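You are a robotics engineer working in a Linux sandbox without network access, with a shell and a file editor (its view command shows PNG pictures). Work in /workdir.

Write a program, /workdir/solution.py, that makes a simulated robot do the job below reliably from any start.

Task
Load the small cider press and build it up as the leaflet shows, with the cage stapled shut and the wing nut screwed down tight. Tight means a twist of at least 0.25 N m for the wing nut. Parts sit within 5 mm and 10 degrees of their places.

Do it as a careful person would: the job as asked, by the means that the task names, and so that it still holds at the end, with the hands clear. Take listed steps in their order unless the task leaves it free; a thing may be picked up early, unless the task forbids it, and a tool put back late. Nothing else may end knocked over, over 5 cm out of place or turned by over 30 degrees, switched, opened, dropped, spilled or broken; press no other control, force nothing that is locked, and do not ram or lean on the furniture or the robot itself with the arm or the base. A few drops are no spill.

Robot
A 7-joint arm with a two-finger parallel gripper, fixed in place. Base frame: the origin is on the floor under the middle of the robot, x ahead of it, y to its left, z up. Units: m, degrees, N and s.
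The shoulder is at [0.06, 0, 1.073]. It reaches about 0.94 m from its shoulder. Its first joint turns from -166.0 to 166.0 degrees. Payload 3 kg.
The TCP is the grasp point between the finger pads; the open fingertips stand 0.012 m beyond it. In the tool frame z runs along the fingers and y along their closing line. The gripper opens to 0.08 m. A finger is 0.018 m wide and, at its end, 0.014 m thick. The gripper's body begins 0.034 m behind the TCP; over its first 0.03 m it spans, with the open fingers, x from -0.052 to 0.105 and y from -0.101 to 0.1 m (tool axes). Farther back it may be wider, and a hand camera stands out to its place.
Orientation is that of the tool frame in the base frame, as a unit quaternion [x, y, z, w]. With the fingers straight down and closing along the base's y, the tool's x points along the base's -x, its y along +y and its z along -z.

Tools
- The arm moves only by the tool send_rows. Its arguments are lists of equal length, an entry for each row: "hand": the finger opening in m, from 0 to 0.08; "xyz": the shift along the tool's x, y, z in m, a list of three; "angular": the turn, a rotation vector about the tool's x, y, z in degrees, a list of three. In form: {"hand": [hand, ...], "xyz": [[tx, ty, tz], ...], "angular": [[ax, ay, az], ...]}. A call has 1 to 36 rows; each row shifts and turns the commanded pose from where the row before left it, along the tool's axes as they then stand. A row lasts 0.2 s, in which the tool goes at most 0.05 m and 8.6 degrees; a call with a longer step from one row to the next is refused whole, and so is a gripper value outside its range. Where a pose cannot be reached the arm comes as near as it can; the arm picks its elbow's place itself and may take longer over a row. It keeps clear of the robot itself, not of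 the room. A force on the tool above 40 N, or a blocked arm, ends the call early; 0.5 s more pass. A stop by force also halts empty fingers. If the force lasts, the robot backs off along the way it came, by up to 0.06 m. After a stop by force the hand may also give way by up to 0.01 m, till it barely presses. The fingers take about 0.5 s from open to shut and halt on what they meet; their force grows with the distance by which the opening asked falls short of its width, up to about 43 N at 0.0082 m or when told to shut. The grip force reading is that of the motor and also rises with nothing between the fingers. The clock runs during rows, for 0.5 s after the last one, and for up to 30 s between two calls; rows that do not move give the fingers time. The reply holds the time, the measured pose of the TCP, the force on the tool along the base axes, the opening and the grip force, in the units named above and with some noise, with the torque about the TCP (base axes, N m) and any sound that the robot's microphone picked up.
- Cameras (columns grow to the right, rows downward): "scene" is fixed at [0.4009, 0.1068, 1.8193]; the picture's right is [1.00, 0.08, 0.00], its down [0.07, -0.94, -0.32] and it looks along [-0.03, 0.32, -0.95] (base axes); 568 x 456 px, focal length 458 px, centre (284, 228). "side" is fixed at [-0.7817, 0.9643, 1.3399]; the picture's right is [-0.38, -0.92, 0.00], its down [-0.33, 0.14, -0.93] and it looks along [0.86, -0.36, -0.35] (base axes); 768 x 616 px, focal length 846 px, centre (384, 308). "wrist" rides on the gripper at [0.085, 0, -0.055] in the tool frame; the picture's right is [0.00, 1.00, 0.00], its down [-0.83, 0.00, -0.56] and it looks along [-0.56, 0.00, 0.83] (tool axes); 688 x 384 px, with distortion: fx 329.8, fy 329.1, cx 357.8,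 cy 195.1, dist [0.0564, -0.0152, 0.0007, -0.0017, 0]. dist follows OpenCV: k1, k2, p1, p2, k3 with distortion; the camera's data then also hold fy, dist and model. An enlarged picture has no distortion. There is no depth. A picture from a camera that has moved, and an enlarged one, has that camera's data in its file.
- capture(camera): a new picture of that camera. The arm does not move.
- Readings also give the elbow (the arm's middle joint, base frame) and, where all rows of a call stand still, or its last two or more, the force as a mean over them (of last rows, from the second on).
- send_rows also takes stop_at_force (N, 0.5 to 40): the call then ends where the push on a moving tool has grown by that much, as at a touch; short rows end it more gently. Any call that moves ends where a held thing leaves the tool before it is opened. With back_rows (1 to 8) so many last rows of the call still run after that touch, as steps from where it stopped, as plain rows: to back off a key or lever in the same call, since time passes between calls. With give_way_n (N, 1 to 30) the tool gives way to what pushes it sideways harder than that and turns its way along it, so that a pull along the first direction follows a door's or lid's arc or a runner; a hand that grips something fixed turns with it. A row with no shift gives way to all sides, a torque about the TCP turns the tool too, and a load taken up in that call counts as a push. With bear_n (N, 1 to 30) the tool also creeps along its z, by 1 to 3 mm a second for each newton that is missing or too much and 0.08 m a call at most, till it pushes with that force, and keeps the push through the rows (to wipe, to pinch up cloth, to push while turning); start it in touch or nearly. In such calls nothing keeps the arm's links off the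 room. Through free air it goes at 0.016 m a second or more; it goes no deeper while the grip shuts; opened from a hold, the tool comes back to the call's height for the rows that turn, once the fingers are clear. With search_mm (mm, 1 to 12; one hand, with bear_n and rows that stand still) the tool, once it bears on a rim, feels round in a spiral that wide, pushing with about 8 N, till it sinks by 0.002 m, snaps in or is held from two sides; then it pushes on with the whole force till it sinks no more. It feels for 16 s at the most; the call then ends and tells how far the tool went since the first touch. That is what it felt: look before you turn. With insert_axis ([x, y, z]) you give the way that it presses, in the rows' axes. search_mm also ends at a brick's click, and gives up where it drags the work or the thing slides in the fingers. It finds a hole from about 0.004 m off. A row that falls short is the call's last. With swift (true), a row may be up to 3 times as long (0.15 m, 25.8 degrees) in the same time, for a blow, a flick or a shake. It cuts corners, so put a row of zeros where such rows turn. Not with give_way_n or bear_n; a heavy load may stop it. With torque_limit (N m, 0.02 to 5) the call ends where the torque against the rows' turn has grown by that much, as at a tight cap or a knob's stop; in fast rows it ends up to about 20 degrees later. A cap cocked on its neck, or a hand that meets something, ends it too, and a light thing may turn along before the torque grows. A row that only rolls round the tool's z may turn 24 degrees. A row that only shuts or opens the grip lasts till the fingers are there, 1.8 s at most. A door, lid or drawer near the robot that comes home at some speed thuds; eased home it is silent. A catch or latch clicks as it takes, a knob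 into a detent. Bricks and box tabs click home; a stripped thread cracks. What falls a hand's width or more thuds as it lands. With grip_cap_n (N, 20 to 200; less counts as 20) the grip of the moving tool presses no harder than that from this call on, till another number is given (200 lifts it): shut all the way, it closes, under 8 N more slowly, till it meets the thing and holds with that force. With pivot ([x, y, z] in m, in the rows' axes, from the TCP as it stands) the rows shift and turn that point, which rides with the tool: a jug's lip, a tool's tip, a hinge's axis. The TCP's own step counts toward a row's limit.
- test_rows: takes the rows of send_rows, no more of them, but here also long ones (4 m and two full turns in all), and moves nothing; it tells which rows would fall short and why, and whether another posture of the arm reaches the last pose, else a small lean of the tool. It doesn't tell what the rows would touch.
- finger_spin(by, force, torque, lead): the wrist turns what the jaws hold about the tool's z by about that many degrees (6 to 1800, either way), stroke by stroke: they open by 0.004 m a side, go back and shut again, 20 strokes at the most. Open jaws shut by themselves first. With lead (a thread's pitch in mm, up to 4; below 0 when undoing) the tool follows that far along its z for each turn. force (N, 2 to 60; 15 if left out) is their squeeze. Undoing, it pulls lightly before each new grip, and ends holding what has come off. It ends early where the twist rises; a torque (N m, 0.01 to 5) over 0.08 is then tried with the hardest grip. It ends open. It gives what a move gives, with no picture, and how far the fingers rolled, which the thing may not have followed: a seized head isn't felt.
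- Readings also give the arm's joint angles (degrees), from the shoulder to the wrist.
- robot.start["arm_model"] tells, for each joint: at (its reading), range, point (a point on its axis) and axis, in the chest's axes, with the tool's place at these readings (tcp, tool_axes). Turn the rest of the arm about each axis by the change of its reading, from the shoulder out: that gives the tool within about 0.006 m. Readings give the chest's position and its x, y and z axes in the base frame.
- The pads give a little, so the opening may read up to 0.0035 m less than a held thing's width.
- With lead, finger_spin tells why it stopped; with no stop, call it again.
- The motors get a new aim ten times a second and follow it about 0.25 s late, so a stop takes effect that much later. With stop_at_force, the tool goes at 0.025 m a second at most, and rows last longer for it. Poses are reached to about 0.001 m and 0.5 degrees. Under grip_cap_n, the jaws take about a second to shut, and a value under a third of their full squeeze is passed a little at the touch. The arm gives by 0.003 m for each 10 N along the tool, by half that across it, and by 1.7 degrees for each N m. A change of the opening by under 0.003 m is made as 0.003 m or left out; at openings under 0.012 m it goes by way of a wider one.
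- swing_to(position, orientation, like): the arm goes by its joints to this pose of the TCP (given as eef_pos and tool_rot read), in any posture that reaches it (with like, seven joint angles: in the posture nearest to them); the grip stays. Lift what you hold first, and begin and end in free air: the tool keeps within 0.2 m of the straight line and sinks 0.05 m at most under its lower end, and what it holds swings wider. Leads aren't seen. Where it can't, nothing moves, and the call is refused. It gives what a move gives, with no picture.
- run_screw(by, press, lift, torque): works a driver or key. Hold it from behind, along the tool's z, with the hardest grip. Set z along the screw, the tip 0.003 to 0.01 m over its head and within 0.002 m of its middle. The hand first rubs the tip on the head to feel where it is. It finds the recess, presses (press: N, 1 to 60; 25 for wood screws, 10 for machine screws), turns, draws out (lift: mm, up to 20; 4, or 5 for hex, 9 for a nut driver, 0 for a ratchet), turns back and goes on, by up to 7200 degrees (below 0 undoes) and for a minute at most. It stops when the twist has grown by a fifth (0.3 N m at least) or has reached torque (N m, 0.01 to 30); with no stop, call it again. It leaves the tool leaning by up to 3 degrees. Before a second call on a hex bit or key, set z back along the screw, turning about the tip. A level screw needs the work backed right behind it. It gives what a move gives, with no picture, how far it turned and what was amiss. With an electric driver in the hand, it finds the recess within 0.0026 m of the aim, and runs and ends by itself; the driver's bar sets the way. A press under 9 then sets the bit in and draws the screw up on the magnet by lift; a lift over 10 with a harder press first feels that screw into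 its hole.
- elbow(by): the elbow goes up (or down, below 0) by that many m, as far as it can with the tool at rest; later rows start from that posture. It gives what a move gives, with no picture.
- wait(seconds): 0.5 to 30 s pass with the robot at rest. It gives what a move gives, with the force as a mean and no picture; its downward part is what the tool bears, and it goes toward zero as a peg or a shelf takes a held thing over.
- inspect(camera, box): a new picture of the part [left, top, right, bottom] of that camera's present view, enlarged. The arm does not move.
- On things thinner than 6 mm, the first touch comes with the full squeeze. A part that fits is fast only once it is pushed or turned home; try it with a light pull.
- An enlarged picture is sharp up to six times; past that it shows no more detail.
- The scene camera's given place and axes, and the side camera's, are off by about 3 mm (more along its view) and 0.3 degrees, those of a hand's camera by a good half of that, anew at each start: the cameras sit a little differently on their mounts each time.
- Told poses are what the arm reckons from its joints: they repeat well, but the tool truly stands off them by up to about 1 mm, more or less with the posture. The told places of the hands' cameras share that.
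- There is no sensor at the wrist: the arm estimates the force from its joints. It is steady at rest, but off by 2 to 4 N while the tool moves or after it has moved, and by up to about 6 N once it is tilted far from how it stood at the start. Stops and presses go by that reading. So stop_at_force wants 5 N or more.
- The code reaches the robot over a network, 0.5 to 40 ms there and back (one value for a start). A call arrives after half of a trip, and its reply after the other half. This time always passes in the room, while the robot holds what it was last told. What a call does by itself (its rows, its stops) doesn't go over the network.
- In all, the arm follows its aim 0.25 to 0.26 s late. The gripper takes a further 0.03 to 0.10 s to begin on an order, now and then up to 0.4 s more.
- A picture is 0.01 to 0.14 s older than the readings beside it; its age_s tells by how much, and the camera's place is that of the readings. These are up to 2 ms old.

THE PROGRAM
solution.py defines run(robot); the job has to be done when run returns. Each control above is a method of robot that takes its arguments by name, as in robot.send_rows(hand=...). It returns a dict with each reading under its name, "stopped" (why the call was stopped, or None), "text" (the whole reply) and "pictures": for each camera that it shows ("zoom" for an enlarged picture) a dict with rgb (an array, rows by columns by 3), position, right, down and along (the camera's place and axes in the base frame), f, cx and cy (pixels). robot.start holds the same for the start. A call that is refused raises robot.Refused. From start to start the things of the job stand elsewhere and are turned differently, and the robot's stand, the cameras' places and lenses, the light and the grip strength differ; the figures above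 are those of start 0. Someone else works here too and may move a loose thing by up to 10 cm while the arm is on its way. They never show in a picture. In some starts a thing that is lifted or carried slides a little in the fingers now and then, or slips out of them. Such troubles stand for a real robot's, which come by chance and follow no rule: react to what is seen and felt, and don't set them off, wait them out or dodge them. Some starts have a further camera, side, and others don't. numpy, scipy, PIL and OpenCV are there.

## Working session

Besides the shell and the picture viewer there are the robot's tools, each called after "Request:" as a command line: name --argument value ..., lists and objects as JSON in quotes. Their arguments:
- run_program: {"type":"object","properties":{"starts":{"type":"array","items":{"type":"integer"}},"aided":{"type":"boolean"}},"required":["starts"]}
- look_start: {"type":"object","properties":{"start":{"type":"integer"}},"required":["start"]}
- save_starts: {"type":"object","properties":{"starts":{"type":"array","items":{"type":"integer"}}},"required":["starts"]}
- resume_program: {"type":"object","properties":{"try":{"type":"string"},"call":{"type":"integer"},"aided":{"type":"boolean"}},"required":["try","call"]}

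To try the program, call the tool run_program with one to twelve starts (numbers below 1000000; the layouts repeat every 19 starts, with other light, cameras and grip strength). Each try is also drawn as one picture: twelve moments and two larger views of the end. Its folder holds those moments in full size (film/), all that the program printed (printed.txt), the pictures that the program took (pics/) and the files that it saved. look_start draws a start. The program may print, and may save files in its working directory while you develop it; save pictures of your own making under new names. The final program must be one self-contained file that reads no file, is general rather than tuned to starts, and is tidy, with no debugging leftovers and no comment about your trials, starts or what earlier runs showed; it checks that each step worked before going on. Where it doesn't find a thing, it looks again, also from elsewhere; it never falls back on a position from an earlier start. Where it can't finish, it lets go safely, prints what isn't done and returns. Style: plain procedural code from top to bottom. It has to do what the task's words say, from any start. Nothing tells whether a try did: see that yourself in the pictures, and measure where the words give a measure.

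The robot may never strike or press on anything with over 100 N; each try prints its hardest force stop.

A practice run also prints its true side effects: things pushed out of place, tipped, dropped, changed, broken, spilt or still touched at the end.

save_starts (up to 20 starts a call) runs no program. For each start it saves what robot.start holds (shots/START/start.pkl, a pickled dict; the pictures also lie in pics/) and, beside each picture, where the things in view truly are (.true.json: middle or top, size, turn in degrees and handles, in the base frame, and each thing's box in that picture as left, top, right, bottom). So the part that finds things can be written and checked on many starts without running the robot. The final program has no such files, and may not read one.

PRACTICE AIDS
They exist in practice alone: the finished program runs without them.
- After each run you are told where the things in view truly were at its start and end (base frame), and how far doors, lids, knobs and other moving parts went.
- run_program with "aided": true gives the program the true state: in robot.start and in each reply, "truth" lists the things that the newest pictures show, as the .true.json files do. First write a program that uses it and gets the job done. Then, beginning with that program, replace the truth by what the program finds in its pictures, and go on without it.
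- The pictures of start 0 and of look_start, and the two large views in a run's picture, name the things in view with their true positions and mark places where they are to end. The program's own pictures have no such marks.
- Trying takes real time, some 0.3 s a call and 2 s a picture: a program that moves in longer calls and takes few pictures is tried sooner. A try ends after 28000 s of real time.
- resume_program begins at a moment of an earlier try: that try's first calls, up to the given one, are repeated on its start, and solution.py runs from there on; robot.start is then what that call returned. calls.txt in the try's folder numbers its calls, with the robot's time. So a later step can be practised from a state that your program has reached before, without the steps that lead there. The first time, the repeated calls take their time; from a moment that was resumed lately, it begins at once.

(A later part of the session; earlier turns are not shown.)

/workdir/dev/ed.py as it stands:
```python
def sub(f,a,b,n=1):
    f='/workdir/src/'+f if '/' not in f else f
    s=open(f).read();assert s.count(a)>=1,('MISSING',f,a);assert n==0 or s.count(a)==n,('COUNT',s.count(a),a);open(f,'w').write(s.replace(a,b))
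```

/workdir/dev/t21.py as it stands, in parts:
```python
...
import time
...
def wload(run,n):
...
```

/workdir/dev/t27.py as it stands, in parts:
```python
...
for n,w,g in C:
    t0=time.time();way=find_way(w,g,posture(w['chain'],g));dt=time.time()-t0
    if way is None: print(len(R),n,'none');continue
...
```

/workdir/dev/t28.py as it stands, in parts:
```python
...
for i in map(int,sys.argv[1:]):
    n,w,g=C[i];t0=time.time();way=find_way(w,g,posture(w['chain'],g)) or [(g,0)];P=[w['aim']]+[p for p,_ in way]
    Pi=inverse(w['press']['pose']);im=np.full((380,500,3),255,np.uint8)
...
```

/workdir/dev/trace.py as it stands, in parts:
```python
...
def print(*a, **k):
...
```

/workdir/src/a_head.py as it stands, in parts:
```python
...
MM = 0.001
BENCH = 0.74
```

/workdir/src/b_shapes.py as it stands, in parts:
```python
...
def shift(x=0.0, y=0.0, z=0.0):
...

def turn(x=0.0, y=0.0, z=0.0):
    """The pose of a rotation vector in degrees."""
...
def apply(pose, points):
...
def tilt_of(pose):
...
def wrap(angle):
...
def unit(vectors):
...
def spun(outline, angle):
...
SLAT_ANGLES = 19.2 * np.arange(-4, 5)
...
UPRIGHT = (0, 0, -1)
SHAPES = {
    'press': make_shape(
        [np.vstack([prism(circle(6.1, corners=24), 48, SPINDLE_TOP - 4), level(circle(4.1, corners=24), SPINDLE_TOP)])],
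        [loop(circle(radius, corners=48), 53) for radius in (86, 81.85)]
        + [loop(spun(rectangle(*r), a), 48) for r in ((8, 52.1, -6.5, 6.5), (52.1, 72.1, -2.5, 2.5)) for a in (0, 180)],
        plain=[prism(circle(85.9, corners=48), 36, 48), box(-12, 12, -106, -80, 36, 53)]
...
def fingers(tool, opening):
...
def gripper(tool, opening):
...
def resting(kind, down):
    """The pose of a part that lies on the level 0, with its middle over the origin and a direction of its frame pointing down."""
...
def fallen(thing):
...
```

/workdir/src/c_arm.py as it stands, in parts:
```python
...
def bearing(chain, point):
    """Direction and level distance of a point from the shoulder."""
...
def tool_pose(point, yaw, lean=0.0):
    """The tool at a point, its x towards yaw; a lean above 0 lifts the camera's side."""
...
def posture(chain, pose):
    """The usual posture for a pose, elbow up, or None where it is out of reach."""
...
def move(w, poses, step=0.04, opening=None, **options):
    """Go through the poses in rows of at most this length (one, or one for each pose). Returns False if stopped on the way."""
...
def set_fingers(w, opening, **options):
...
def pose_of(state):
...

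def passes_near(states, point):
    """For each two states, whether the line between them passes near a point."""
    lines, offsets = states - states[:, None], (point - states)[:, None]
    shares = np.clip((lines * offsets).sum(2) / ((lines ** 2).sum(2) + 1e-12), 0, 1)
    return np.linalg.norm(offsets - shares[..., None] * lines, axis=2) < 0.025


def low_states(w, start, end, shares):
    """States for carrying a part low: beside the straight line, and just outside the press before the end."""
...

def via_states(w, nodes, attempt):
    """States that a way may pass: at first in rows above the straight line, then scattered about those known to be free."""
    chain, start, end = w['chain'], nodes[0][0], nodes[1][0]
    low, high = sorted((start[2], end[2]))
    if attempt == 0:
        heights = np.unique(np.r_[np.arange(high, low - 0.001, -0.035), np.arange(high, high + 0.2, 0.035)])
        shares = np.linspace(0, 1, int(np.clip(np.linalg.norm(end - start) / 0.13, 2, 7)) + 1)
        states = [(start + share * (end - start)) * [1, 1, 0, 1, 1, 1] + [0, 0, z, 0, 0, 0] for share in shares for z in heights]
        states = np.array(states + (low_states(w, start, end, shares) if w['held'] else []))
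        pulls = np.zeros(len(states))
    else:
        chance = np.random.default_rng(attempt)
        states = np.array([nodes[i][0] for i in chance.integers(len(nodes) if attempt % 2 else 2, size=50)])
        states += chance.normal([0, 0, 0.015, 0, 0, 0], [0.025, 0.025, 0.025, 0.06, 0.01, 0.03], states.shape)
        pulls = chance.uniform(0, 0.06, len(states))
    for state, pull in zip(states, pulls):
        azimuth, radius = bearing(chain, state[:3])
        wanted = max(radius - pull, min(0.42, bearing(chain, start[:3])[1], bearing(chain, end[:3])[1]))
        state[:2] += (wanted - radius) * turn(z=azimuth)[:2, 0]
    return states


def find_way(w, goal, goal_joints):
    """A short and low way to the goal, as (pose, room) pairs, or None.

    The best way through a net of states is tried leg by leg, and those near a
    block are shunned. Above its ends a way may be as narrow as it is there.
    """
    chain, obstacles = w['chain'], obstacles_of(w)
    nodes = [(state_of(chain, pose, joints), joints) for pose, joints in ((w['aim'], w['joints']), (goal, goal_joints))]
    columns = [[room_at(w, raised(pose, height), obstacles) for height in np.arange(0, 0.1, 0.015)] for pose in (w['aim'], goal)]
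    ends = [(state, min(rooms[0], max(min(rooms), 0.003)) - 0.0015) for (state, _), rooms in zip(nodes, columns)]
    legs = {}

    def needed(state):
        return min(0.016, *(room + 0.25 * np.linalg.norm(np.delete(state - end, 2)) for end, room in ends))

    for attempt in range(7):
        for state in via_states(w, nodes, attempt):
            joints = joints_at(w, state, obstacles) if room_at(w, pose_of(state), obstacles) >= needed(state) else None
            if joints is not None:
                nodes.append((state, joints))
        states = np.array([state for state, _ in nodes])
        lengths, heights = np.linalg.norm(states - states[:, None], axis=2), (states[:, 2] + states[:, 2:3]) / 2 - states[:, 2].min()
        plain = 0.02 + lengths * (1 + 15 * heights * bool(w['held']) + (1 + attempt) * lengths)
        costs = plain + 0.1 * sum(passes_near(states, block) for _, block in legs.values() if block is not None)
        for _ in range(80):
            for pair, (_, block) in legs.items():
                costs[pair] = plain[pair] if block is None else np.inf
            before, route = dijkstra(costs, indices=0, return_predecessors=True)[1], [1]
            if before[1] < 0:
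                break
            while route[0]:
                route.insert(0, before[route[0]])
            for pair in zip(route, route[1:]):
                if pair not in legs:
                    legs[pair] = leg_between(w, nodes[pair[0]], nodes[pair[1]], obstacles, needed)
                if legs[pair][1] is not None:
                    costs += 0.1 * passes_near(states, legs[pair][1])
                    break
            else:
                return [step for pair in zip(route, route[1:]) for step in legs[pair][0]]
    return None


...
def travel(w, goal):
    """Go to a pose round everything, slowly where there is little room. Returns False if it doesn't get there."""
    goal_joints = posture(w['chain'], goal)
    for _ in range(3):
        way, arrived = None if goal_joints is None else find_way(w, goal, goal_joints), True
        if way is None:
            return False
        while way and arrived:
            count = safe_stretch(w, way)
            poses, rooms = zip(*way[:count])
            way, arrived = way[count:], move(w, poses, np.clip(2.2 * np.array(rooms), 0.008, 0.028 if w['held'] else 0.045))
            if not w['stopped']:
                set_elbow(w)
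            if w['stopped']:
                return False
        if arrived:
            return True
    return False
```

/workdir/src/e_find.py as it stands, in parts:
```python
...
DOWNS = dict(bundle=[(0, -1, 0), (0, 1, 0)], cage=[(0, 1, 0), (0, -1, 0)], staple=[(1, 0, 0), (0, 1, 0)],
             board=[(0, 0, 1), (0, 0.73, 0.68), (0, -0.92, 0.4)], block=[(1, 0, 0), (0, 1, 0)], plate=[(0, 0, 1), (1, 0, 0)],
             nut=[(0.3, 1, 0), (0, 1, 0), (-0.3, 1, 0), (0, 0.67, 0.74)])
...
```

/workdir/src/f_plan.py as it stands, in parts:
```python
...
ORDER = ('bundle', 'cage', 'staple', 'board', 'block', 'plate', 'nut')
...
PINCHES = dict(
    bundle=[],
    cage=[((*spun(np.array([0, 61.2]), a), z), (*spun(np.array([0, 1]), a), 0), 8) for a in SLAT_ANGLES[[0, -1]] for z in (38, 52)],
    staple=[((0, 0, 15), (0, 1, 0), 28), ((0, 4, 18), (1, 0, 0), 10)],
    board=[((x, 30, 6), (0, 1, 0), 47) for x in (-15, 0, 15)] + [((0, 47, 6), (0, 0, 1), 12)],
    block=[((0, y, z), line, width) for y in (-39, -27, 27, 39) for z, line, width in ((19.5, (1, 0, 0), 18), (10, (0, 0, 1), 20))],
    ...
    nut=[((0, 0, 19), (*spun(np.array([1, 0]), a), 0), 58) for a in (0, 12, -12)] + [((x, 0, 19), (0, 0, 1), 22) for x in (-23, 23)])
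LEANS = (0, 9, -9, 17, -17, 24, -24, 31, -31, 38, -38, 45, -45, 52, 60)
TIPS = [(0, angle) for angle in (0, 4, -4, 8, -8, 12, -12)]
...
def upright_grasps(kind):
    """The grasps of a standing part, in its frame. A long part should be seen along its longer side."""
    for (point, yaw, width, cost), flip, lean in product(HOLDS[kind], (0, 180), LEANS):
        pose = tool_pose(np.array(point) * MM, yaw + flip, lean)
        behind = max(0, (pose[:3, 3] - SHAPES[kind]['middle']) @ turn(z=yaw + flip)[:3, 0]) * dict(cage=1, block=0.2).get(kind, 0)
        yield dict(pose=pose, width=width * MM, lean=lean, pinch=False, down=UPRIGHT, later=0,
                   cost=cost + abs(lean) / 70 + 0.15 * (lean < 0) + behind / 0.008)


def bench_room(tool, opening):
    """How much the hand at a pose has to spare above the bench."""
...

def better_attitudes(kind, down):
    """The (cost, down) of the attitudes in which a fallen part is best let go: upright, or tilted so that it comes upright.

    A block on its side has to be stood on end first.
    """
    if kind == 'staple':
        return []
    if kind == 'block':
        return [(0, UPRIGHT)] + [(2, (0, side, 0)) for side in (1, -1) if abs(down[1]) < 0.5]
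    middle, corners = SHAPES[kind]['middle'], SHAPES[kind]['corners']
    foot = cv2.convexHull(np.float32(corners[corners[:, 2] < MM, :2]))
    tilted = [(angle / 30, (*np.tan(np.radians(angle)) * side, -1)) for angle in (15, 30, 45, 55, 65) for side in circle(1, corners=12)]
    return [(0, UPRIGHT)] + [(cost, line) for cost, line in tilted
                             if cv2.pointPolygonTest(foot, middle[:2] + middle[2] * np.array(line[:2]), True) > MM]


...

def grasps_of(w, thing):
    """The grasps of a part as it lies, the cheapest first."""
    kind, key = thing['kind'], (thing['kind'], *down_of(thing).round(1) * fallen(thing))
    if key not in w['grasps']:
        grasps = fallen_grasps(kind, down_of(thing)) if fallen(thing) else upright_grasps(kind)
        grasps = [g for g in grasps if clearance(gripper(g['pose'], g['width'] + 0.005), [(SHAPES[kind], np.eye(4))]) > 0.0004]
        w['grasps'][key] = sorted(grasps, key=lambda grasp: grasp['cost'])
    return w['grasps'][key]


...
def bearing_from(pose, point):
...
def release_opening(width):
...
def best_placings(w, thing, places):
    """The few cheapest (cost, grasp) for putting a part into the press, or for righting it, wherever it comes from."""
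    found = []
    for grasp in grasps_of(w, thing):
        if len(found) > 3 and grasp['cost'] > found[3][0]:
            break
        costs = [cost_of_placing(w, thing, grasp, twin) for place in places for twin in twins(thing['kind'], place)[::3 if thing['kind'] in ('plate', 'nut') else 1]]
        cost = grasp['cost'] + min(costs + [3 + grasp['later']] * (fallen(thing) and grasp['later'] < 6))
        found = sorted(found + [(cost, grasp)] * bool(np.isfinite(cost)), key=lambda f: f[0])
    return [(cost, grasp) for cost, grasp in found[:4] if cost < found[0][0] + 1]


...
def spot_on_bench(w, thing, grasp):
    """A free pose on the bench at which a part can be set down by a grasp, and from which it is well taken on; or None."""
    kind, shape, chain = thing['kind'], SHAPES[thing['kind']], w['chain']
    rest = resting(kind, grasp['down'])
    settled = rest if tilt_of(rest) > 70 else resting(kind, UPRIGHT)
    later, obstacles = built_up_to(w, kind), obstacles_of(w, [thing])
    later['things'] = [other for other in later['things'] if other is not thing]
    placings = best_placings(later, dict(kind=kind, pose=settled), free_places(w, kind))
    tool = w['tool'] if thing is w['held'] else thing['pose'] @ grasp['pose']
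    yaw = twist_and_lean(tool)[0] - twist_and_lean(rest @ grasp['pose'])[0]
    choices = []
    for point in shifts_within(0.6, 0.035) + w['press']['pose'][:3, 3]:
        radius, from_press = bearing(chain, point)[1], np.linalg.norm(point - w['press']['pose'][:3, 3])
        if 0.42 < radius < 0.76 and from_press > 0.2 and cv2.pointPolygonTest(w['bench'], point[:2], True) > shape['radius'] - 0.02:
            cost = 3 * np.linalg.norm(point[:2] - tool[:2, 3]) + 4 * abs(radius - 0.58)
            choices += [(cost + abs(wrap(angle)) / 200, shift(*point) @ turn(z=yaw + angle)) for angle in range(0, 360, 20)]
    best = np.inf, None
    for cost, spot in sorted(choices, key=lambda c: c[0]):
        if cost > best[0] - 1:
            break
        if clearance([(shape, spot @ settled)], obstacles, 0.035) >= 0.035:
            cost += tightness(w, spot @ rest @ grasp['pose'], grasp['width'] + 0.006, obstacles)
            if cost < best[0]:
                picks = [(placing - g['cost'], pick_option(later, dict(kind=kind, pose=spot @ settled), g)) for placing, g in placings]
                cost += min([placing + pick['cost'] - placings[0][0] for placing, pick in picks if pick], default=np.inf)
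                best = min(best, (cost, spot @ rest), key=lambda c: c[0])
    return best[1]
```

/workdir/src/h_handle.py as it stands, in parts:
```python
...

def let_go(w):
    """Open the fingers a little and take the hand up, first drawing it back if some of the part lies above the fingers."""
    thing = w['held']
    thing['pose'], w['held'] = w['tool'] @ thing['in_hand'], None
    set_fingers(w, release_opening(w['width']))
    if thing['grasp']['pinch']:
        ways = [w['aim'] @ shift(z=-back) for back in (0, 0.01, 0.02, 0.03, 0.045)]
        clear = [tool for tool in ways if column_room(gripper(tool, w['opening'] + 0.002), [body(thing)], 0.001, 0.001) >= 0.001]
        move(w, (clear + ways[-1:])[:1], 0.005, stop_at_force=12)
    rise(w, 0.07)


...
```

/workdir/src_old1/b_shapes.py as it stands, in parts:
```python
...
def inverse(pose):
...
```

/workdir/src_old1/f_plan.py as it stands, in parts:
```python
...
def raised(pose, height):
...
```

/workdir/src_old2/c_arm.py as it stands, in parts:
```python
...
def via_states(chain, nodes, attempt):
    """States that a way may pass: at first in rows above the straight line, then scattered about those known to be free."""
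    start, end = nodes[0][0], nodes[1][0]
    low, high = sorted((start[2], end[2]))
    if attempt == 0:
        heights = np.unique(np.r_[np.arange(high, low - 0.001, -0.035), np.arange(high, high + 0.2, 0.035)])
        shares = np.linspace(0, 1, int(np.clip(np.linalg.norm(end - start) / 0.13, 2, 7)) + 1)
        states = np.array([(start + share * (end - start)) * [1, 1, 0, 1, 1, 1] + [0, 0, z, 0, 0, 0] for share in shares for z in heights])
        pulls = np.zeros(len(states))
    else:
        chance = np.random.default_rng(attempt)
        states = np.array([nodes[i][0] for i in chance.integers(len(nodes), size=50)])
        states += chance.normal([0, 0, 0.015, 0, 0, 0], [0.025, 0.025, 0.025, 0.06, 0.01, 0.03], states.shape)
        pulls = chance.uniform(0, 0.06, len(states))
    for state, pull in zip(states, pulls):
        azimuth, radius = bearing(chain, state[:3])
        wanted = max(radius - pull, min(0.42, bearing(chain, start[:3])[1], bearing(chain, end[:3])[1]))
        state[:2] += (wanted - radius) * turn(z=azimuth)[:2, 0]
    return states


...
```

View /workdir/a.png

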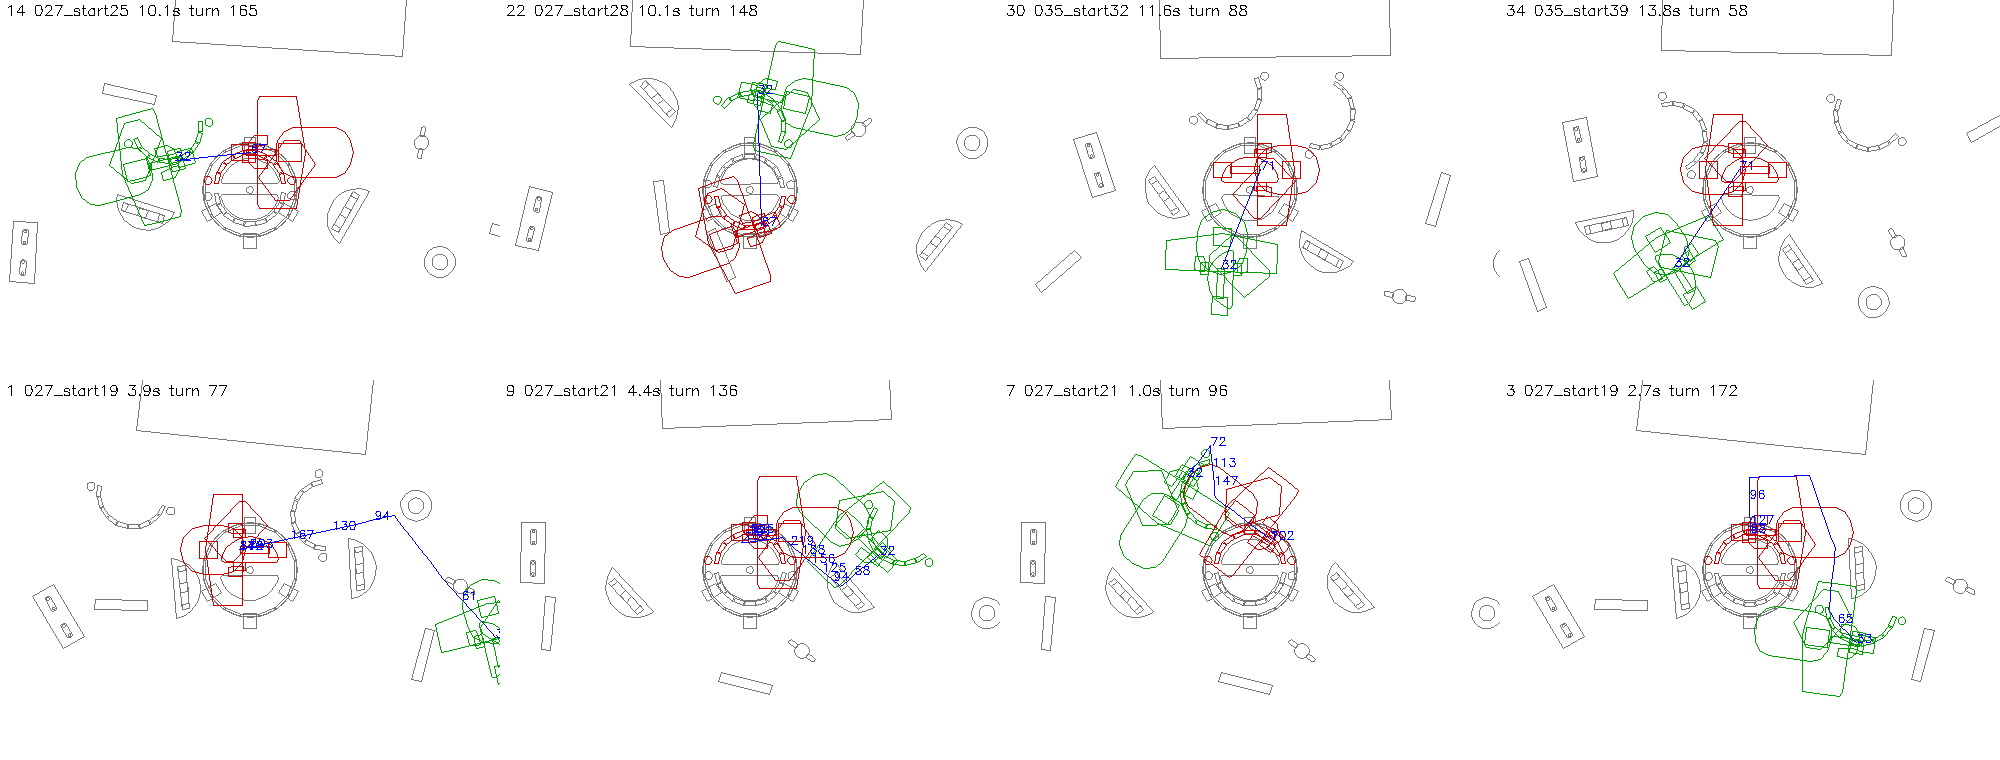

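```bash
cd /workdir && export OMP_NUM_THREADS=1 OPENBLAS_NUM_THREADS=1; python3 - <<'E'
exec(open('/workdir/dev/ed.py').read())
sub('c_arm.py',"chance.integers(len(nodes) if attempt % 2 else 2, size=50)","chance.integers(len(nodes), size=50)")
sub('c_arm.py',"states = np.array(states + (low_states(w, start, end, shares) if w['held'] else []))","states = np.array(states + (low_states(w, start, end, shares) if low_only else []))")
sub('c_arm.py',"def via_states(w, nodes, attempt):","def via_states(w, nodes, attempt, low_only):")
sub('c_arm.py',"""        heights = np.unique(np.r_[np.arange(high, low - 0.001, -0.035), np.arange(high, high + 0.2, 0.035)])""","""        heights = np.unique(np.r_[np.arange(high, low - 0.001, -0.035), np.arange(high, high + (0.08 if low_only else 0.2), 0.035)])""")
sub('c_arm.py',"def find_way(w, goal, goal_joints):","def find_way(w, goal, goal_joints, low_only=False):")
sub('c_arm.py',"""    for attempt in range(7):
        for state in via_states(w, nodes, attempt):""","""    for attempt in range(1 if low_only else 7):
        for state in via_states(w, nodes, attempt, low_only):""")
sub('c_arm.py',"(1 + 15 * heights * bool(w['held'])","(1 + (15 if low_only else 4) * heights * bool(w['held'])")
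sub('c_arm.py',"""        costs = plain + 0.1 * sum(""","""        costs = plain + 0.1 * sum(""")
sub('c_arm.py',"""        way, arrived = None if goal_joints is None else find_way(w, goal, goal_joints), True
        if way is None:
            return False
""","""        way, arrived = (w['held'] and find_way(w, goal, goal_joints, True)) or find_way(w, goal, goal_joints), True
        if way is None:
            return False
""")
sub('c_arm.py',"""    for _ in range(3):
        way, arrived""","""    for _ in range(0 if goal_joints is None else 3):
        way, arrived""")
sub('/workdir/dev/t27.py',"way=find_way(w,g,posture(w['chain'],g));","way=find_way(w,g,posture(w['chain'],g),True) or find_way(w,g,posture(w['chain'],g));")
sub('/workdir/dev/t28.py',"way=find_way(w,g,posture(w['chain'],g)) or","way=find_way(w,g,posture(w['chain'],g),True) or find_way(w,g,posture(w['chain'],g)) or")
E
time python3 dev/t27.py
```

```text
[(1, 247, 2), (3, 242, 2), (5, 246, 2), (6, 242, 2), (7, 172, 2), (8, 172, 3), (9, 236, 4), (14, 238, 5), (18, 137, 1), (20, 142, 1), (21, 138, 1), (22, 234, 6), (23, 137, 1), (24, 246, 2), (25, 246, 2), (27, 137, 1), (30, 246, 2), (31, 243, 2), (34, 246, 2), (35, 137, 1), (36, 242, 1), (38, 246, 2), (39, 137, 1), (40, 243, 4), (42, 247, 2), (43, 243, 2), (46, 247, 2), (48, 227, 9), (49, 243, 2), (54, 137, 1), (55, 246, 2), (56, 246, 2), (58, 211, 1), (60, 247, 1), (62, 243, 3), (63, 246, 1), (66, 262, 13), (67, 257, 5), (69, 142, 1), (70, 137, 1), (71, 255, 2)]
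72 rows, mean h, max h, rows>50, rows>80, time
[ 24.04 104.49 157.9   21.41  13.85   1.57]
[ 50.12 184.83 262.93  48.08  45.33  13.33]
real	1m54.148s
user	1m51.557s
sys	0m1.873s
```

```bash
cd /workdir && export OMP_NUM_THREADS=1 OPENBLAS_NUM_THREADS=1; python3 - <<'E'
exec(open('/workdir/dev/ed.py').read())
s=open('src/c_arm.py').read()
a=s.index('def passes_near(');b=s.index('def find_way(')
s=s[:a]+'''def passing(points, point):
    """For each two points, how near the line between them comes to a third."""
    lines, offsets = points - points[:, None], (point - points)[:, None]
    shares = np.clip((lines * offsets).sum(2) / ((lines ** 2).sum(2) + 1e-12), 0, 1)
    return np.linalg.norm(offsets - shares[..., None] * lines, axis=2)


def states_round_press(w, start, end):
    """States for carrying a part low: on rings round the press, and just outside it before the end."""
    press = w['press']['pose']
    middle = apply(pose_of(end) @ w['held']['in_hand'], SHAPES[w['held']['kind']]['middle'])
    first, last = bearing_from(press, start), bearing_from(press, middle)
    states = [end + np.r_[distance * turn(z=last)[:2, 0], 0.004, 0, 0, 0] for distance in (0.05, 0.1, 0.15)]
    for sweep in {wrap(last - first), (last - first) % 360, -((first - last) % 360)}:
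        shares = np.linspace(0, 1, int(abs(sweep) / 45) + 2) if abs(sweep) < 250 else []
        for share, radius, z in product(shares, (0.14, 0.21), end[2] + np.array([0.005, 0.06])):
            states.append(np.r_[press[:2, 3] + radius * turn(z=first + share * sweep)[:2, 0], z, (start + share * (end - start))[3:]])
    return states


def via_states(w, nodes, attempt, keep_low):
    """States that a way may pass: at first in rows above the straight line, then scattered about those known to be free."""
    chain, start, end = w['chain'], nodes[0][0], nodes[1][0]
    low, high = sorted((start[2], end[2]))
    if attempt == 0:
        heights = np.unique(np.r_[np.arange(high, low - 0.001, -0.035), np.arange(high, high + (0.11 if keep_low else 0.2), 0.035)])
        shares = np.linspace(0, 1, int(np.clip(np.linalg.norm(end - start) / 0.13, 2, 7)) + 1)
        states = [(start + share * (end - start)) * [1, 1, 0, 1, 1, 1] + [0, 0, z, 0, 0, 0] for share in shares for z in heights]
        states = np.array(states + (states_round_press(w, start, end) if keep_low else []))
        pulls = np.zeros(len(states))
    else:
        chance = np.random.default_rng(attempt)
        states = np.array([nodes[i][0] for i in chance.integers(len(nodes), size=50)])
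        states += chance.normal([0, 0, 0.015, 0, 0, 0], [0.025, 0.025, 0.025, 0.06, 0.01, 0.03], states.shape)
        pulls = chance.uniform(0, 0.06, len(states))
    for state, pull in zip(states, pulls):
        azimuth, radius = bearing(chain, state[:3])
        wanted = max(radius - pull, min(0.42, bearing(chain, start[:3])[1], bearing(chain, end[:3])[1]))
        state[:2] += (wanted - radius) * turn(z=azimuth)[:2, 0]
    return states


'''+s[b:]
s=s.replace('low_only','keep_low')
s=s.replace("""        costs = plain + 0.1 * sum(passes_near(states, block) for""","""        if keep_low:
            radii = np.linalg.norm(states[:, :2] - w['press']['pose'][:2, 3], axis=1).clip(0, 0.1)
            plain += 10 * (passing(states[:, :2], w['press']['pose'][:2, 3]) < 0.8 * np.minimum(radii, radii[:, None]))
        costs = plain + 0.1 * sum(passing(states, block) < 0.025 for""")
s=s.replace("costs += 0.1 * passes_near(states, legs[pair][1])","costs += 0.1 * (passing(states, legs[pair][1]) < 0.025)")
s=s.replace("range(1 if keep_low else 7)","range(2 if keep_low else 7)")
open('src/c_arm.py','w').write(s)
E
time python3 dev/t27.py
```

```text
[(1, 142, 1), (3, 251, 3), (5, 141, 1), (6, 172, 1), (7, 172, 1), (8, 172, 1), (9, 236, 7), (11, 132, 1), (14, 238, 7), (16, 132, 1), (18, 137, 1), (20, 132, 0), (21, 138, 1), (22, 234, 8), (25, 131, 1), (26, 141, 1), (27, 137, 1), (28, 137, 1), (29, 176, 1), (30, 131, 1), (34, 131, 1), (36, 242, 3), (40, 172, 2), (41, 141, 0), (42, 142, 1), (46, 132, 1), (48, 227, 13), (49, 243, 4), (54, 137, 1), (55, 176, 1), (56, 141, 1), (58, 141, 1), (60, 132, 1), (62, 243, 5), (63, 141, 1), (64, 141, 1), (66, 262, 18), (67, 257, 7), (68, 141, 0), (69, 142, 1), (70, 137, 1), (71, 255, 5)]
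72 rows, mean h, max h, rows>50, rows>80, time
[ 23.1   96.82 137.1   21.42  12.52   1.66]
[ 50.12 184.83 262.93  48.08  45.33  18.37]
real	2m0.610s
user	1m57.192s
sys	0m1.550s
```

```bash
cd /workdir && export OMP_NUM_THREADS=1 OPENBLAS_NUM_THREADS=1; cp -r src src_old3
python3 - <<'E'
exec(open('/workdir/dev/ed.py').read())
s=open('src/f_plan.py').read()
a=s.index('def better_attitudes(');b=s.index('def grasps_of(')
s=s[:a]+'''def comes_to_rest(kind, downs):
    """For each direction of a part's frame that points down as it is let go, the one that does once it has rolled to rest."""
    arms = SHAPES[kind]['corners'] - np.array(BALANCE[kind]) * MM
    for _ in range(200):
        foot = arms[(downs @ arms.T).argmax(1)]
        downs = unit(downs - 0.02 * unit(foot - downs * (foot * downs).sum(1, keepdims=True)))
    return downs


def better_attitudes(kind, down):
    """The ways to let a fallen part go so that it surely comes upright, or at least lies handier than it does.

    Returns the directions that point down as it is let go, those that do at rest, and the costs. The first leaves it as it is.
    """
    aims = unit(np.array([UPRIGHT, *HANDIER.get(kind, [])], float))
    aims = aims[:0 if kind == 'staple' else 1 if (aims @ down).max() > 0.85 else None]
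    heights, angles = np.linspace(-1, 1, 2000), 2.39996 * np.arange(2000)
    downs = np.vstack([aims, np.c_[np.sqrt(1 - heights ** 2)[:, None] * np.c_[np.cos(angles), np.sin(angles)], heights]])
    rests, found = comes_to_rest(kind, downs), [(down, down, NO_BETTER)]
    for number, aim in enumerate(aims):
        astray = downs[rests @ aim < 0.95]
        found += [(new, aim, 2.0 * (number > 0) + np.linalg.norm(new - aim) * 2) for new in downs[(downs @ astray.T).max(1) < np.cos(0.13)]]
    return map(np.array, zip(*found))


def best_release(kind, pose, width, attitudes):
    """How best to set a fallen part down by a grasp: its pose as it is let go, its pose at rest, and the cost.

    Where the hand would meet the bench first, the part is let go a little above it.
    """
    downs, aims, costs = attitudes
    depths = [(apply(frame, shape['corners']) @ downs.T).max(0)
              for shape, frame in [(SHAPES[kind], np.eye(4))] + gripper(pose, min(0.08, width + WIDE))]
    falls = np.max([depths[0], depths[1] + 0.008, depths[2] + 0.002, depths[3] + 0.002], axis=0) - depths[0]
    leans = np.degrees(np.arccos(np.clip(downs @ pose[:3, 2], -1, 1)))
    costs = np.r_[costs[0], np.where((falls < 0.035) & (leans < 86), costs + falls / 0.015 + (leans / 60) ** 2, np.inf)[1:]]
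    best = costs.argmin()
    release = resting(kind, downs[best])
    corners = apply(release, SHAPES[kind]['corners'])
    foot, aim = shift(*corners[corners[:, 2].argmin()]), release[:3, :3] @ aims[best]
    settled = foot @ turn(*unit(np.cross(aim, UPRIGHT)) * np.degrees(np.arccos(min(1, -aim[2])))) @ inverse(foot) @ release
    settled[2, 3] -= apply(settled, SHAPES[kind]['corners'])[:, 2].min()
    return raised(release, falls[best] * (best > 0)), settled, costs[best]


def fallen_grasps(kind, down):
    """The grasps of a fallen part, each with the best way to set it down again."""
    lying, attitudes = raised(resting(kind, down), BENCH), list(better_attitudes(kind, down))
    for (point, line, width), flip, lean in product(PINCHES[kind], (1, -1), LEANS):
        point, line = apply(lying, np.array(point) * MM), flip * lying[:3, :3] @ unit(np.array(line))
        if abs(line[2]) < 0.45:
            tool = tool_pose(point, np.degrees(np.arctan2(line[0], -line[1]))) @ turn(x=-np.degrees(np.arcsin(line[2])))
            tool = tool @ shift(z=min(0, bench_room(tool @ turn(y=lean), width * MM + 0.008) - 0.0008) / -tool[2, 2]) @ turn(y=lean)
            x, _, z = apply(inverse(tool), point)
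            if abs(x) < 0.008 and z < 0.0095:
                pose = inverse(lying) @ tool
                release, settled, later = best_release(kind, pose, width * MM, attitudes)
                yield dict(pose=pose, width=width * MM, lean=lean, pinch=True, release=release, settled=settled, later=later,
                           cost=abs(lean) / 140 + np.hypot(x, z) / 0.015 + (180 - tilt_of(pose)) / 60 * (kind in ('staple', 'block')))


'''+s[b:]
open('src/f_plan.py','w').write(s)
sub('f_plan.py',"pinch=False, down=UPRIGHT, later=0,","pinch=False, release=standing, settled=standing, later=0,")
sub('f_plan.py','''should be seen along its longer side."""
''','''should be seen along its longer side."""
    standing = resting(kind, UPRIGHT)
''')
sub('f_plan.py',"(fallen(thing) and grasp['later'] < 6)","(fallen(thing) and grasp['later'] < NO_BETTER)")
sub('f_plan.py',"""    rest = resting(kind, grasp['down'])
    settled = rest if tilt_of(rest) > 70 else resting(kind, UPRIGHT)
""","""    rest, settled = grasp['release'], grasp['settled']
""")
sub('f_plan.py',"""    bundle=[],
    cage=[((*spun(np.array([0, 61.2]), a), z), (*spun(np.array([0, 1]), a), 0), 8) for a in SLAT_ANGLES[[0, -1]] for z in (38, 52)],""",
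"""    bundle=[((side * x, y, 31), (0, 0, 1), 61) for side in (1, -1) for x, y in ((20, 42), (32, 33), (26, 17), (37, 18))],
    cage=[((*spun(np.array([0, 61.2]), a), z), (*spun(np.array([0, 1]), a), 0), 8) for a in SLAT_ANGLES[[0, -1]] for z in (38, 52)]
    + [((x, 11, 78.6), (0, 0, 1), 13) for x in (-79, 79)],""")
sub('f_plan.py',"""for x in (-15, 0, 15)] + [((0, 47, 6), (0, 0, 1), 12)],""","""for x in (-15, 0, 15)] + [((x, 46, 6), (0, 0, 1), 12) for x in (-18, 0, 18)]
    + [((0, 36.5, 18.3), (0, 0.68, -0.73), 51)],""")
sub('f_plan.py',"LEANS = (0,","""# Each part's centre of mass (mm), and the ways of lying (see DOWNS) from which it is more easily righted than from the others.
BALANCE = dict(bundle=(0, 28, 31), cage=(0, 38, 48), staple=(0, 0, 10), board=(0, 26, 11.7), block=(0, 0, 10), plate=(0, 0, 7), nut=(0, 0, 12.5))
HANDIER = dict(bundle=[(0, -1, 0)], cage=[(0, 1, 0)], board=[(0, -0.92, 0.4)], block=[(0, 1, 0), (0, -1, 0)], nut=[(0.3, 1, 0), (-0.3, 1, 0)])
NO_BETTER = 10  # the cost of setting a fallen part down as it lay
WIDE = 0.012  # how far the fingers open to let a part roll over
LEANS = (0,""")
sub('h_handle.py','''def let_go(w):
    """Open the fingers a little and take the hand up, first drawing it back if some of the part lies above the fingers."""
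    thing = w['held']
    thing['pose'], w['held'] = w['tool'] @ thing['in_hand'], None
    set_fingers(w, release_opening(w['width']))
    if thing['grasp']['pinch']:
''','''def let_go(w, rolls=False):
    """Open the fingers and take the hand up, first drawing it back if the part is to roll over or lies above the fingers."""
    thing = w['held']
    thing['pose'], w['held'] = w['tool'] @ thing['in_hand'], None
    set_fingers(w, w['width'] + WIDE if rolls else release_opening(w['width']))
    if rolls:
        move(w, [w['aim'] @ shift(z=-0.06)], 0.004, stop_at_force=12)
    elif thing['grasp']['pinch']:
''')
sub('h_handle.py',"""        let_go(w)
        thing.update(pose=spot, lost=5 < tilt_of(spot) < 70)
        if not thing['lost']:
""","""        rolls = thing['grasp']['pinch'] and comes_to_rest(thing['kind'], -spot[2:3, :3])[0] @ -spot[2, :3] < 0.99
        let_go(w, rolls)
        thing.update(pose=spot, lost=rolls)
        if not rolls:
""")
E
cat > dev/t20.py <<'E'
exec(open('/workdir/dev/load.py').read())
import time
np.set_printoptions(precision=2,suppress=True,linewidth=200)
for kind in sys.argv[1:] or ORDER:
  for d in DOWNS[kind]:
    t=dict(kind=kind,pose=raised(resting(kind,d),BENCH));t0=time.time();G=grasps_of(dict(grasps={}),t)
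    print(kind,d,'rests at',comes_to_rest(kind,unit(np.array([d],float)))[0],len(G),'grasps',sum(g['later']<NO_BETTER for g in G),'better',round(time.time()-t0,1),'s')
    for g in sorted(G,key=lambda g:g['cost']+g['later'])[:6:2]:
        r=g['release'];print('    at',(g['pose'][:3,3]/MM).round(),'w',round(g['width']/MM),'lean',g['lean'],'cost %.1f later %.1f'%(g['cost'],g['later']),'down',-r[2,:3],'->',-g['settled'][2,:3],'fall %.0f'%(apply(r,SHAPES[kind]['corners'])[:,2].min()/MM),'last lean %.0f'%(180-tilt_of(r@g['pose'])))
E
python3 dev/t20.py
```

```text
bundle (0, -1, 0) rests at [-0. -1. -0.] 150 grasps 150 better 0.4 s
    at [-32.  33.  31.] w 61 lean 45 cost 0.3 later 2.1 down [ 0.47 -0.34 -0.82] -> [-0.  0. -1.] fall 0 last lean 55
    at [20. 42. 31.] w 61 lean 38 cost 0.3 later 2.1 down [-0.51 -0.34 -0.79] -> [ 0.  0. -1.] fall 0 last lean 54
    at [32. 33. 31.] w 61 lean 45 cost 0.3 later 2.1 down [-0.44 -0.36 -0.82] -> [ 0.  0. -1.] fall 0 last lean 56
bundle (0, 1, 0) rests at [-0.  1.  0.] 146 grasps 146 better 0.4 s
    at [37. 18. 31.] w 61 lean 45 cost 0.3 later 2.1 down [-0.47  0.37 -0.8 ] -> [ 0. -0. -1.] fall 0 last lean 53
    at [37. 18. 31.] w 61 lean -38 cost 0.3 later 2.1 down [-0.54  0.32 -0.78] -> [ 0. -0. -1.] fall 0 last lean 54
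    at [26. 17. 31.] w 61 lean 45 cost 0.3 later 2.1 down [-0.54  0.32 -0.78] -> [ 0. -0. -1.] fall 0 last lean 53
cage (0, 1, 0) rests at [-0.    1.    0.01] 130 grasps 96 better 0.4 s
    at [-60.  14.  38.] w 8 lean -38 cost 0.3 later 0.8 down [ 0. -0. -1.] -> [-0. -0. -1.] fall 0 last lean 52
    at [60. 14. 38.] w 8 lean 38 cost 0.3 later 0.8 down [-0.03  0.11 -0.99] -> [ 0. -0. -1.] fall 0 last lean 46
    at [-60.  14.  38.] w 8 lean -31 cost 0.2 later 1.0 down [ 0. -0. -1.] -> [-0. -0. -1.] fall 0 last lean 59
cage (0, -1, 0) rests at [-0.01 -1.   -0.02] 24 grasps 24 better 0.3 s
    at [79. 16. 79.] w 13 lean 0 cost 0.4 later 2.1 down [-0.07 -0.44 -0.9 ] -> [ 0.  0. -1.] fall 0 last lean 64
    at [-79.  16.  79.] w 13 lean 0 cost 0.4 later 2.1 down [ 0.09 -0.45 -0.89] -> [-0.  0. -1.] fall 0 last lean 63
    at [-79.  17.  79.] w 13 lean -9 cost 0.5 later 2.0 down [ 0.09 -0.45 -0.89] -> [-0.  0. -1.] fall 0 last lean 63
staple (1, 0, 0) rests at [ 1.   -0.01  0.  ] 18 grasps 0 better 0.1 s
    at [-10.  -0.  15.] w 28 lean 45 cost 1.7 later 10.0 down [ 1. -0. -0.] -> [ 1. -0. -0.] fall 0 last lean 45
    at [-10.  -0.  15.] w 28 lean 31 cost 1.9 later 10.0 down [ 1. -0. -0.] -> [ 1. -0. -0.] fall 0 last lean 31
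    at [-10.  -0.  15.] w 28 lean 24 cost 2.0 later 10.0 down [ 1. -0. -0.] -> [ 1. -0. -0.] fall 0 last lean 24
staple (0, 1, 0) rests at [-0.    1.    0.02] 22 grasps 0 better 0.1 s
    at [ 0. -1. 18.] w 10 lean 45 cost 1.4 later 10.0 down [ 0.  1. -0.] -> [ 0.  1. -0.] fall 0 last lean 45
    at [-0. -1. 18.] w 10 lean -31 cost 1.6 later 10.0 down [ 0.  1. -0.] -> [ 0.  1. -0.] fall 0 last lean 31
    at [-0. -1. 18.] w 10 lean -24 cost 1.6 later 10.0 down [ 0.  1. -0.] -> [ 0.  1. -0.] fall 0 last lean 24
board (0, 0, 1) rests at [-0.  0.  1.] 76 grasps 76 better 0.2 s
    at [15. 30.  6.] w 47 lean 0 cost 0.0 later 3.5 down [-0.08 -0.53  0.85] -> [ 0.   -0.92  0.4 ] fall 0 last lean 32
    at [15. 30.  6.] w 47 lean 9 cost 0.1 later 3.4 down [-0.12 -0.6   0.79] -> [ 0.   -0.92  0.4 ] fall 0 last lean 37
    at [-15.  30.   6.] w 47 lean 0 cost 0.0 later 3.5 down [ 0.16 -0.55  0.82] -> [-0.   -0.92  0.4 ] fall 0 last lean 35
board (0, 0.73, 0.68) rests at [0.   0.74 0.67] 6 grasps 6 better 0.1 s
    at [-0. 33. 15.] w 51 lean -9 cost 0.4 later 6.1 down [ 0.83  0.38 -0.42] -> [ 0.  0. -1.] fall 30 last lean 83
    at [-0. 33. 15.] w 51 lean 9 cost 0.4 later 7.4 down [-0.69 -0.32  0.64] -> [-0.   -0.92  0.4 ] fall 31 last lean 72
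    at [-0. 33. 15.] w 51 lean 0 cost 0.3 later 7.9 down [ 0.78 -0.34  0.53] -> [ 0.   -0.92  0.4 ] fall 30 last lean 83
board (0, -0.92, 0.4) rests at [-0.01 -0.91  0.41] 64 grasps 64 better 0.2 s
    at [-18.  46.   6.] w 12 lean -17 cost 0.1 later 2.1 down [ 0.33 -0.63 -0.7 ] -> [ 0. -0. -1.] fall 0 last lean 45
    at [18. 46.  6.] w 12 lean -17 cost 0.1 later 2.1 down [-0.3  -0.64 -0.7 ] -> [-0. -0. -1.] fall 0 last lean 45
    at [ 0. 46.  6.] w 12 lean 17 cost 0.1 later 2.2 down [-0.37 -0.64 -0.67] -> [-0. -0. -1.] fall 0 last lean 44
block (1, 0, 0) rests at [1. 0. 0.] 80 grasps 80 better 0.1 s
    at [-6. 39. 10.] w 20 lean 45 cost 2.2 later 2.1 down [ 0.36 -0.57 -0.74] -> [ 0. -0. -1.] fall 0 last lean 49
    at [-6. 39. 10.] w 20 lean 38 cost 2.2 later 2.2 down [ 0.36 -0.57 -0.74] -> [ 0. -0. -1.] fall 0 last lean 50
    at [-6. 39. 10.] w 20 lean 31 cost 2.1 later 2.2 down [ 0.36 -0.57 -0.74] -> [ 0. -0. -1.] fall 0 last lean 53
block (0, 1, 0) rests at [0. 1. 0.] 137 grasps 137 better 0.2 s
    at [  0. -39.  20.] w 18 lean 60 cost 0.9 later 0.2 down [ 0. -0. -1.] -> [-0. -0. -1.] fall 0 last lean 30
    at [  0. -39.  20.] w 18 lean 52 cost 1.0 later 0.5 down [ 0.05  0.06 -1.  ] -> [-0. -0. -1.] fall 0 last lean 35
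    at [ 0. 27. 20.] w 18 lean 52 cost 1.0 later 0.5 down [-0.03  0.11 -0.99] -> [ 0. -0. -1.] fall 0 last lean 32
plate (0, 0, 1) rests at [ 0. -0.  1.] 156 grasps 30 better 0.2 s
    at [0. 0. 4.] w 56 lean -31 cost 0.2 later 5.6 down [-0.47  0.81 -0.34] -> [-0.  0. -1.] fall 23 last lean 79
    at [0. 0. 4.] w 56 lean -31 cost 0.2 later 5.6 down [ 0.04  0.94 -0.34] -> [ 0.  0. -1.] fall 23 last lean 79
    at [0. 0. 4.] w 56 lean -31 cost 0.2 later 5.6 down [-0.83  0.43 -0.35] -> [-0.  0. -1.] fall 24 last lean 79
plate (1, 0, 0) rests at [1. 0. 0.] 28 grasps 27 better 0.2 s
    at [0. 0. 4.] w 56 lean 52 cost 0.4 later 0.9 down [ 0.41 -0.01 -0.91] -> [-0.  0. -1.] fall 1 last lean 14
    at [-2. -0.  4.] w 56 lean 60 cost 0.6 later 0.9 down [ 0.33  0.02 -0.94] -> [-0. -0. -1.] fall 2 last lean 11
    at [0. 0. 4.] w 56 lean 38 cost 0.3 later 1.1 down [ 0.41 -0.01 -0.91] -> [-0.  0. -1.] fall 1 last lean 28
nut (0.3, 1, 0) rests at [0.29 0.96 0.02] 31 grasps 22 better 0.2 s
    at [-1. -6. 19.] w 58 lean 45 cost 0.7 later 0.7 down [-0.01  0.19 -0.98] -> [ 0. -0. -1.] fall 0 last lean 34
    at [-1. -6. 19.] w 58 lean 38 cost 0.7 later 0.9 down [ 0.11  0.27 -0.95] -> [-0. -0. -1.] fall 0 last lean 35
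    at [-1. -6. 19.] w 58 lean 31 cost 0.6 later 1.2 down [ 0.05  0.41 -0.91] -> [-0. -0. -1.] fall 0 last lean 35
nut (0, 1, 0) rests at [-0.  1.  0.] 46 grasps 31 better 0.2 s
    at [ 0. -2. 19.] w 58 lean 45 cost 0.4 later 0.7 down [-0.01  0.19 -0.98] -> [ 0. -0. -1.] fall 0 last lean 34
    at [ 0. -8. 19.] w 58 lean 52 cost 0.9 later 0.5 down [-0.03  0.11 -0.99] -> [ 0. -0. -1.] fall 0 last lean 32
    at [-0. -2. 19.] w 58 lean -24 cost 0.3 later 1.2 down [ 0.04  0.25 -0.97] -> [-0. -0. -1.] fall 0 last lean 52
nut (-0.3, 1, 0) rests at [-0.29  0.96  0.02] 31 grasps 23 better 0.2 s
    at [ 1. -6. 19.] w 58 lean 45 cost 0.7 later 0.7 down [-0.01  0.19 -0.98] -> [ 0. -0. -1.] fall 0 last lean 34
    at [ 1. -6. 19.] w 58 lean 38 cost 0.7 later 1.0 down [ 0.01  0.32 -0.95] -> [-0. -0. -1.] fall 0 last lean 34
    at [ 1. -6. 19.] w 58 lean 31 cost 0.6 later 1.2 down [-0.1   0.41 -0.9 ] -> [ 0. -0. -1.] fall 0 last lean 34
nut (0, 0.67, 0.74) rests at [-0.02  0.67  0.74] 22 grasps 22 better 0.1 s
    at [ 0. -4. 15.] w 58 lean 45 cost 0.7 later 2.6 down [ 0.09  1.   -0.01] -> [0.29 0.96 0.  ] fall 2 last lean 6
    at [ 0. -4. 15.] w 58 lean 31 cost 0.6 later 2.7 down [-0.1   0.99  0.06] -> [-0.29  0.96 -0.  ] fall 3 last lean 14
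    at [ 0. -4. 15.] w 58 lean 24 cost 0.6 later 2.7 down [-0.1   0.99  0.06] -> [-0.29  0.96 -0.  ] fall 3 last lean 21
```

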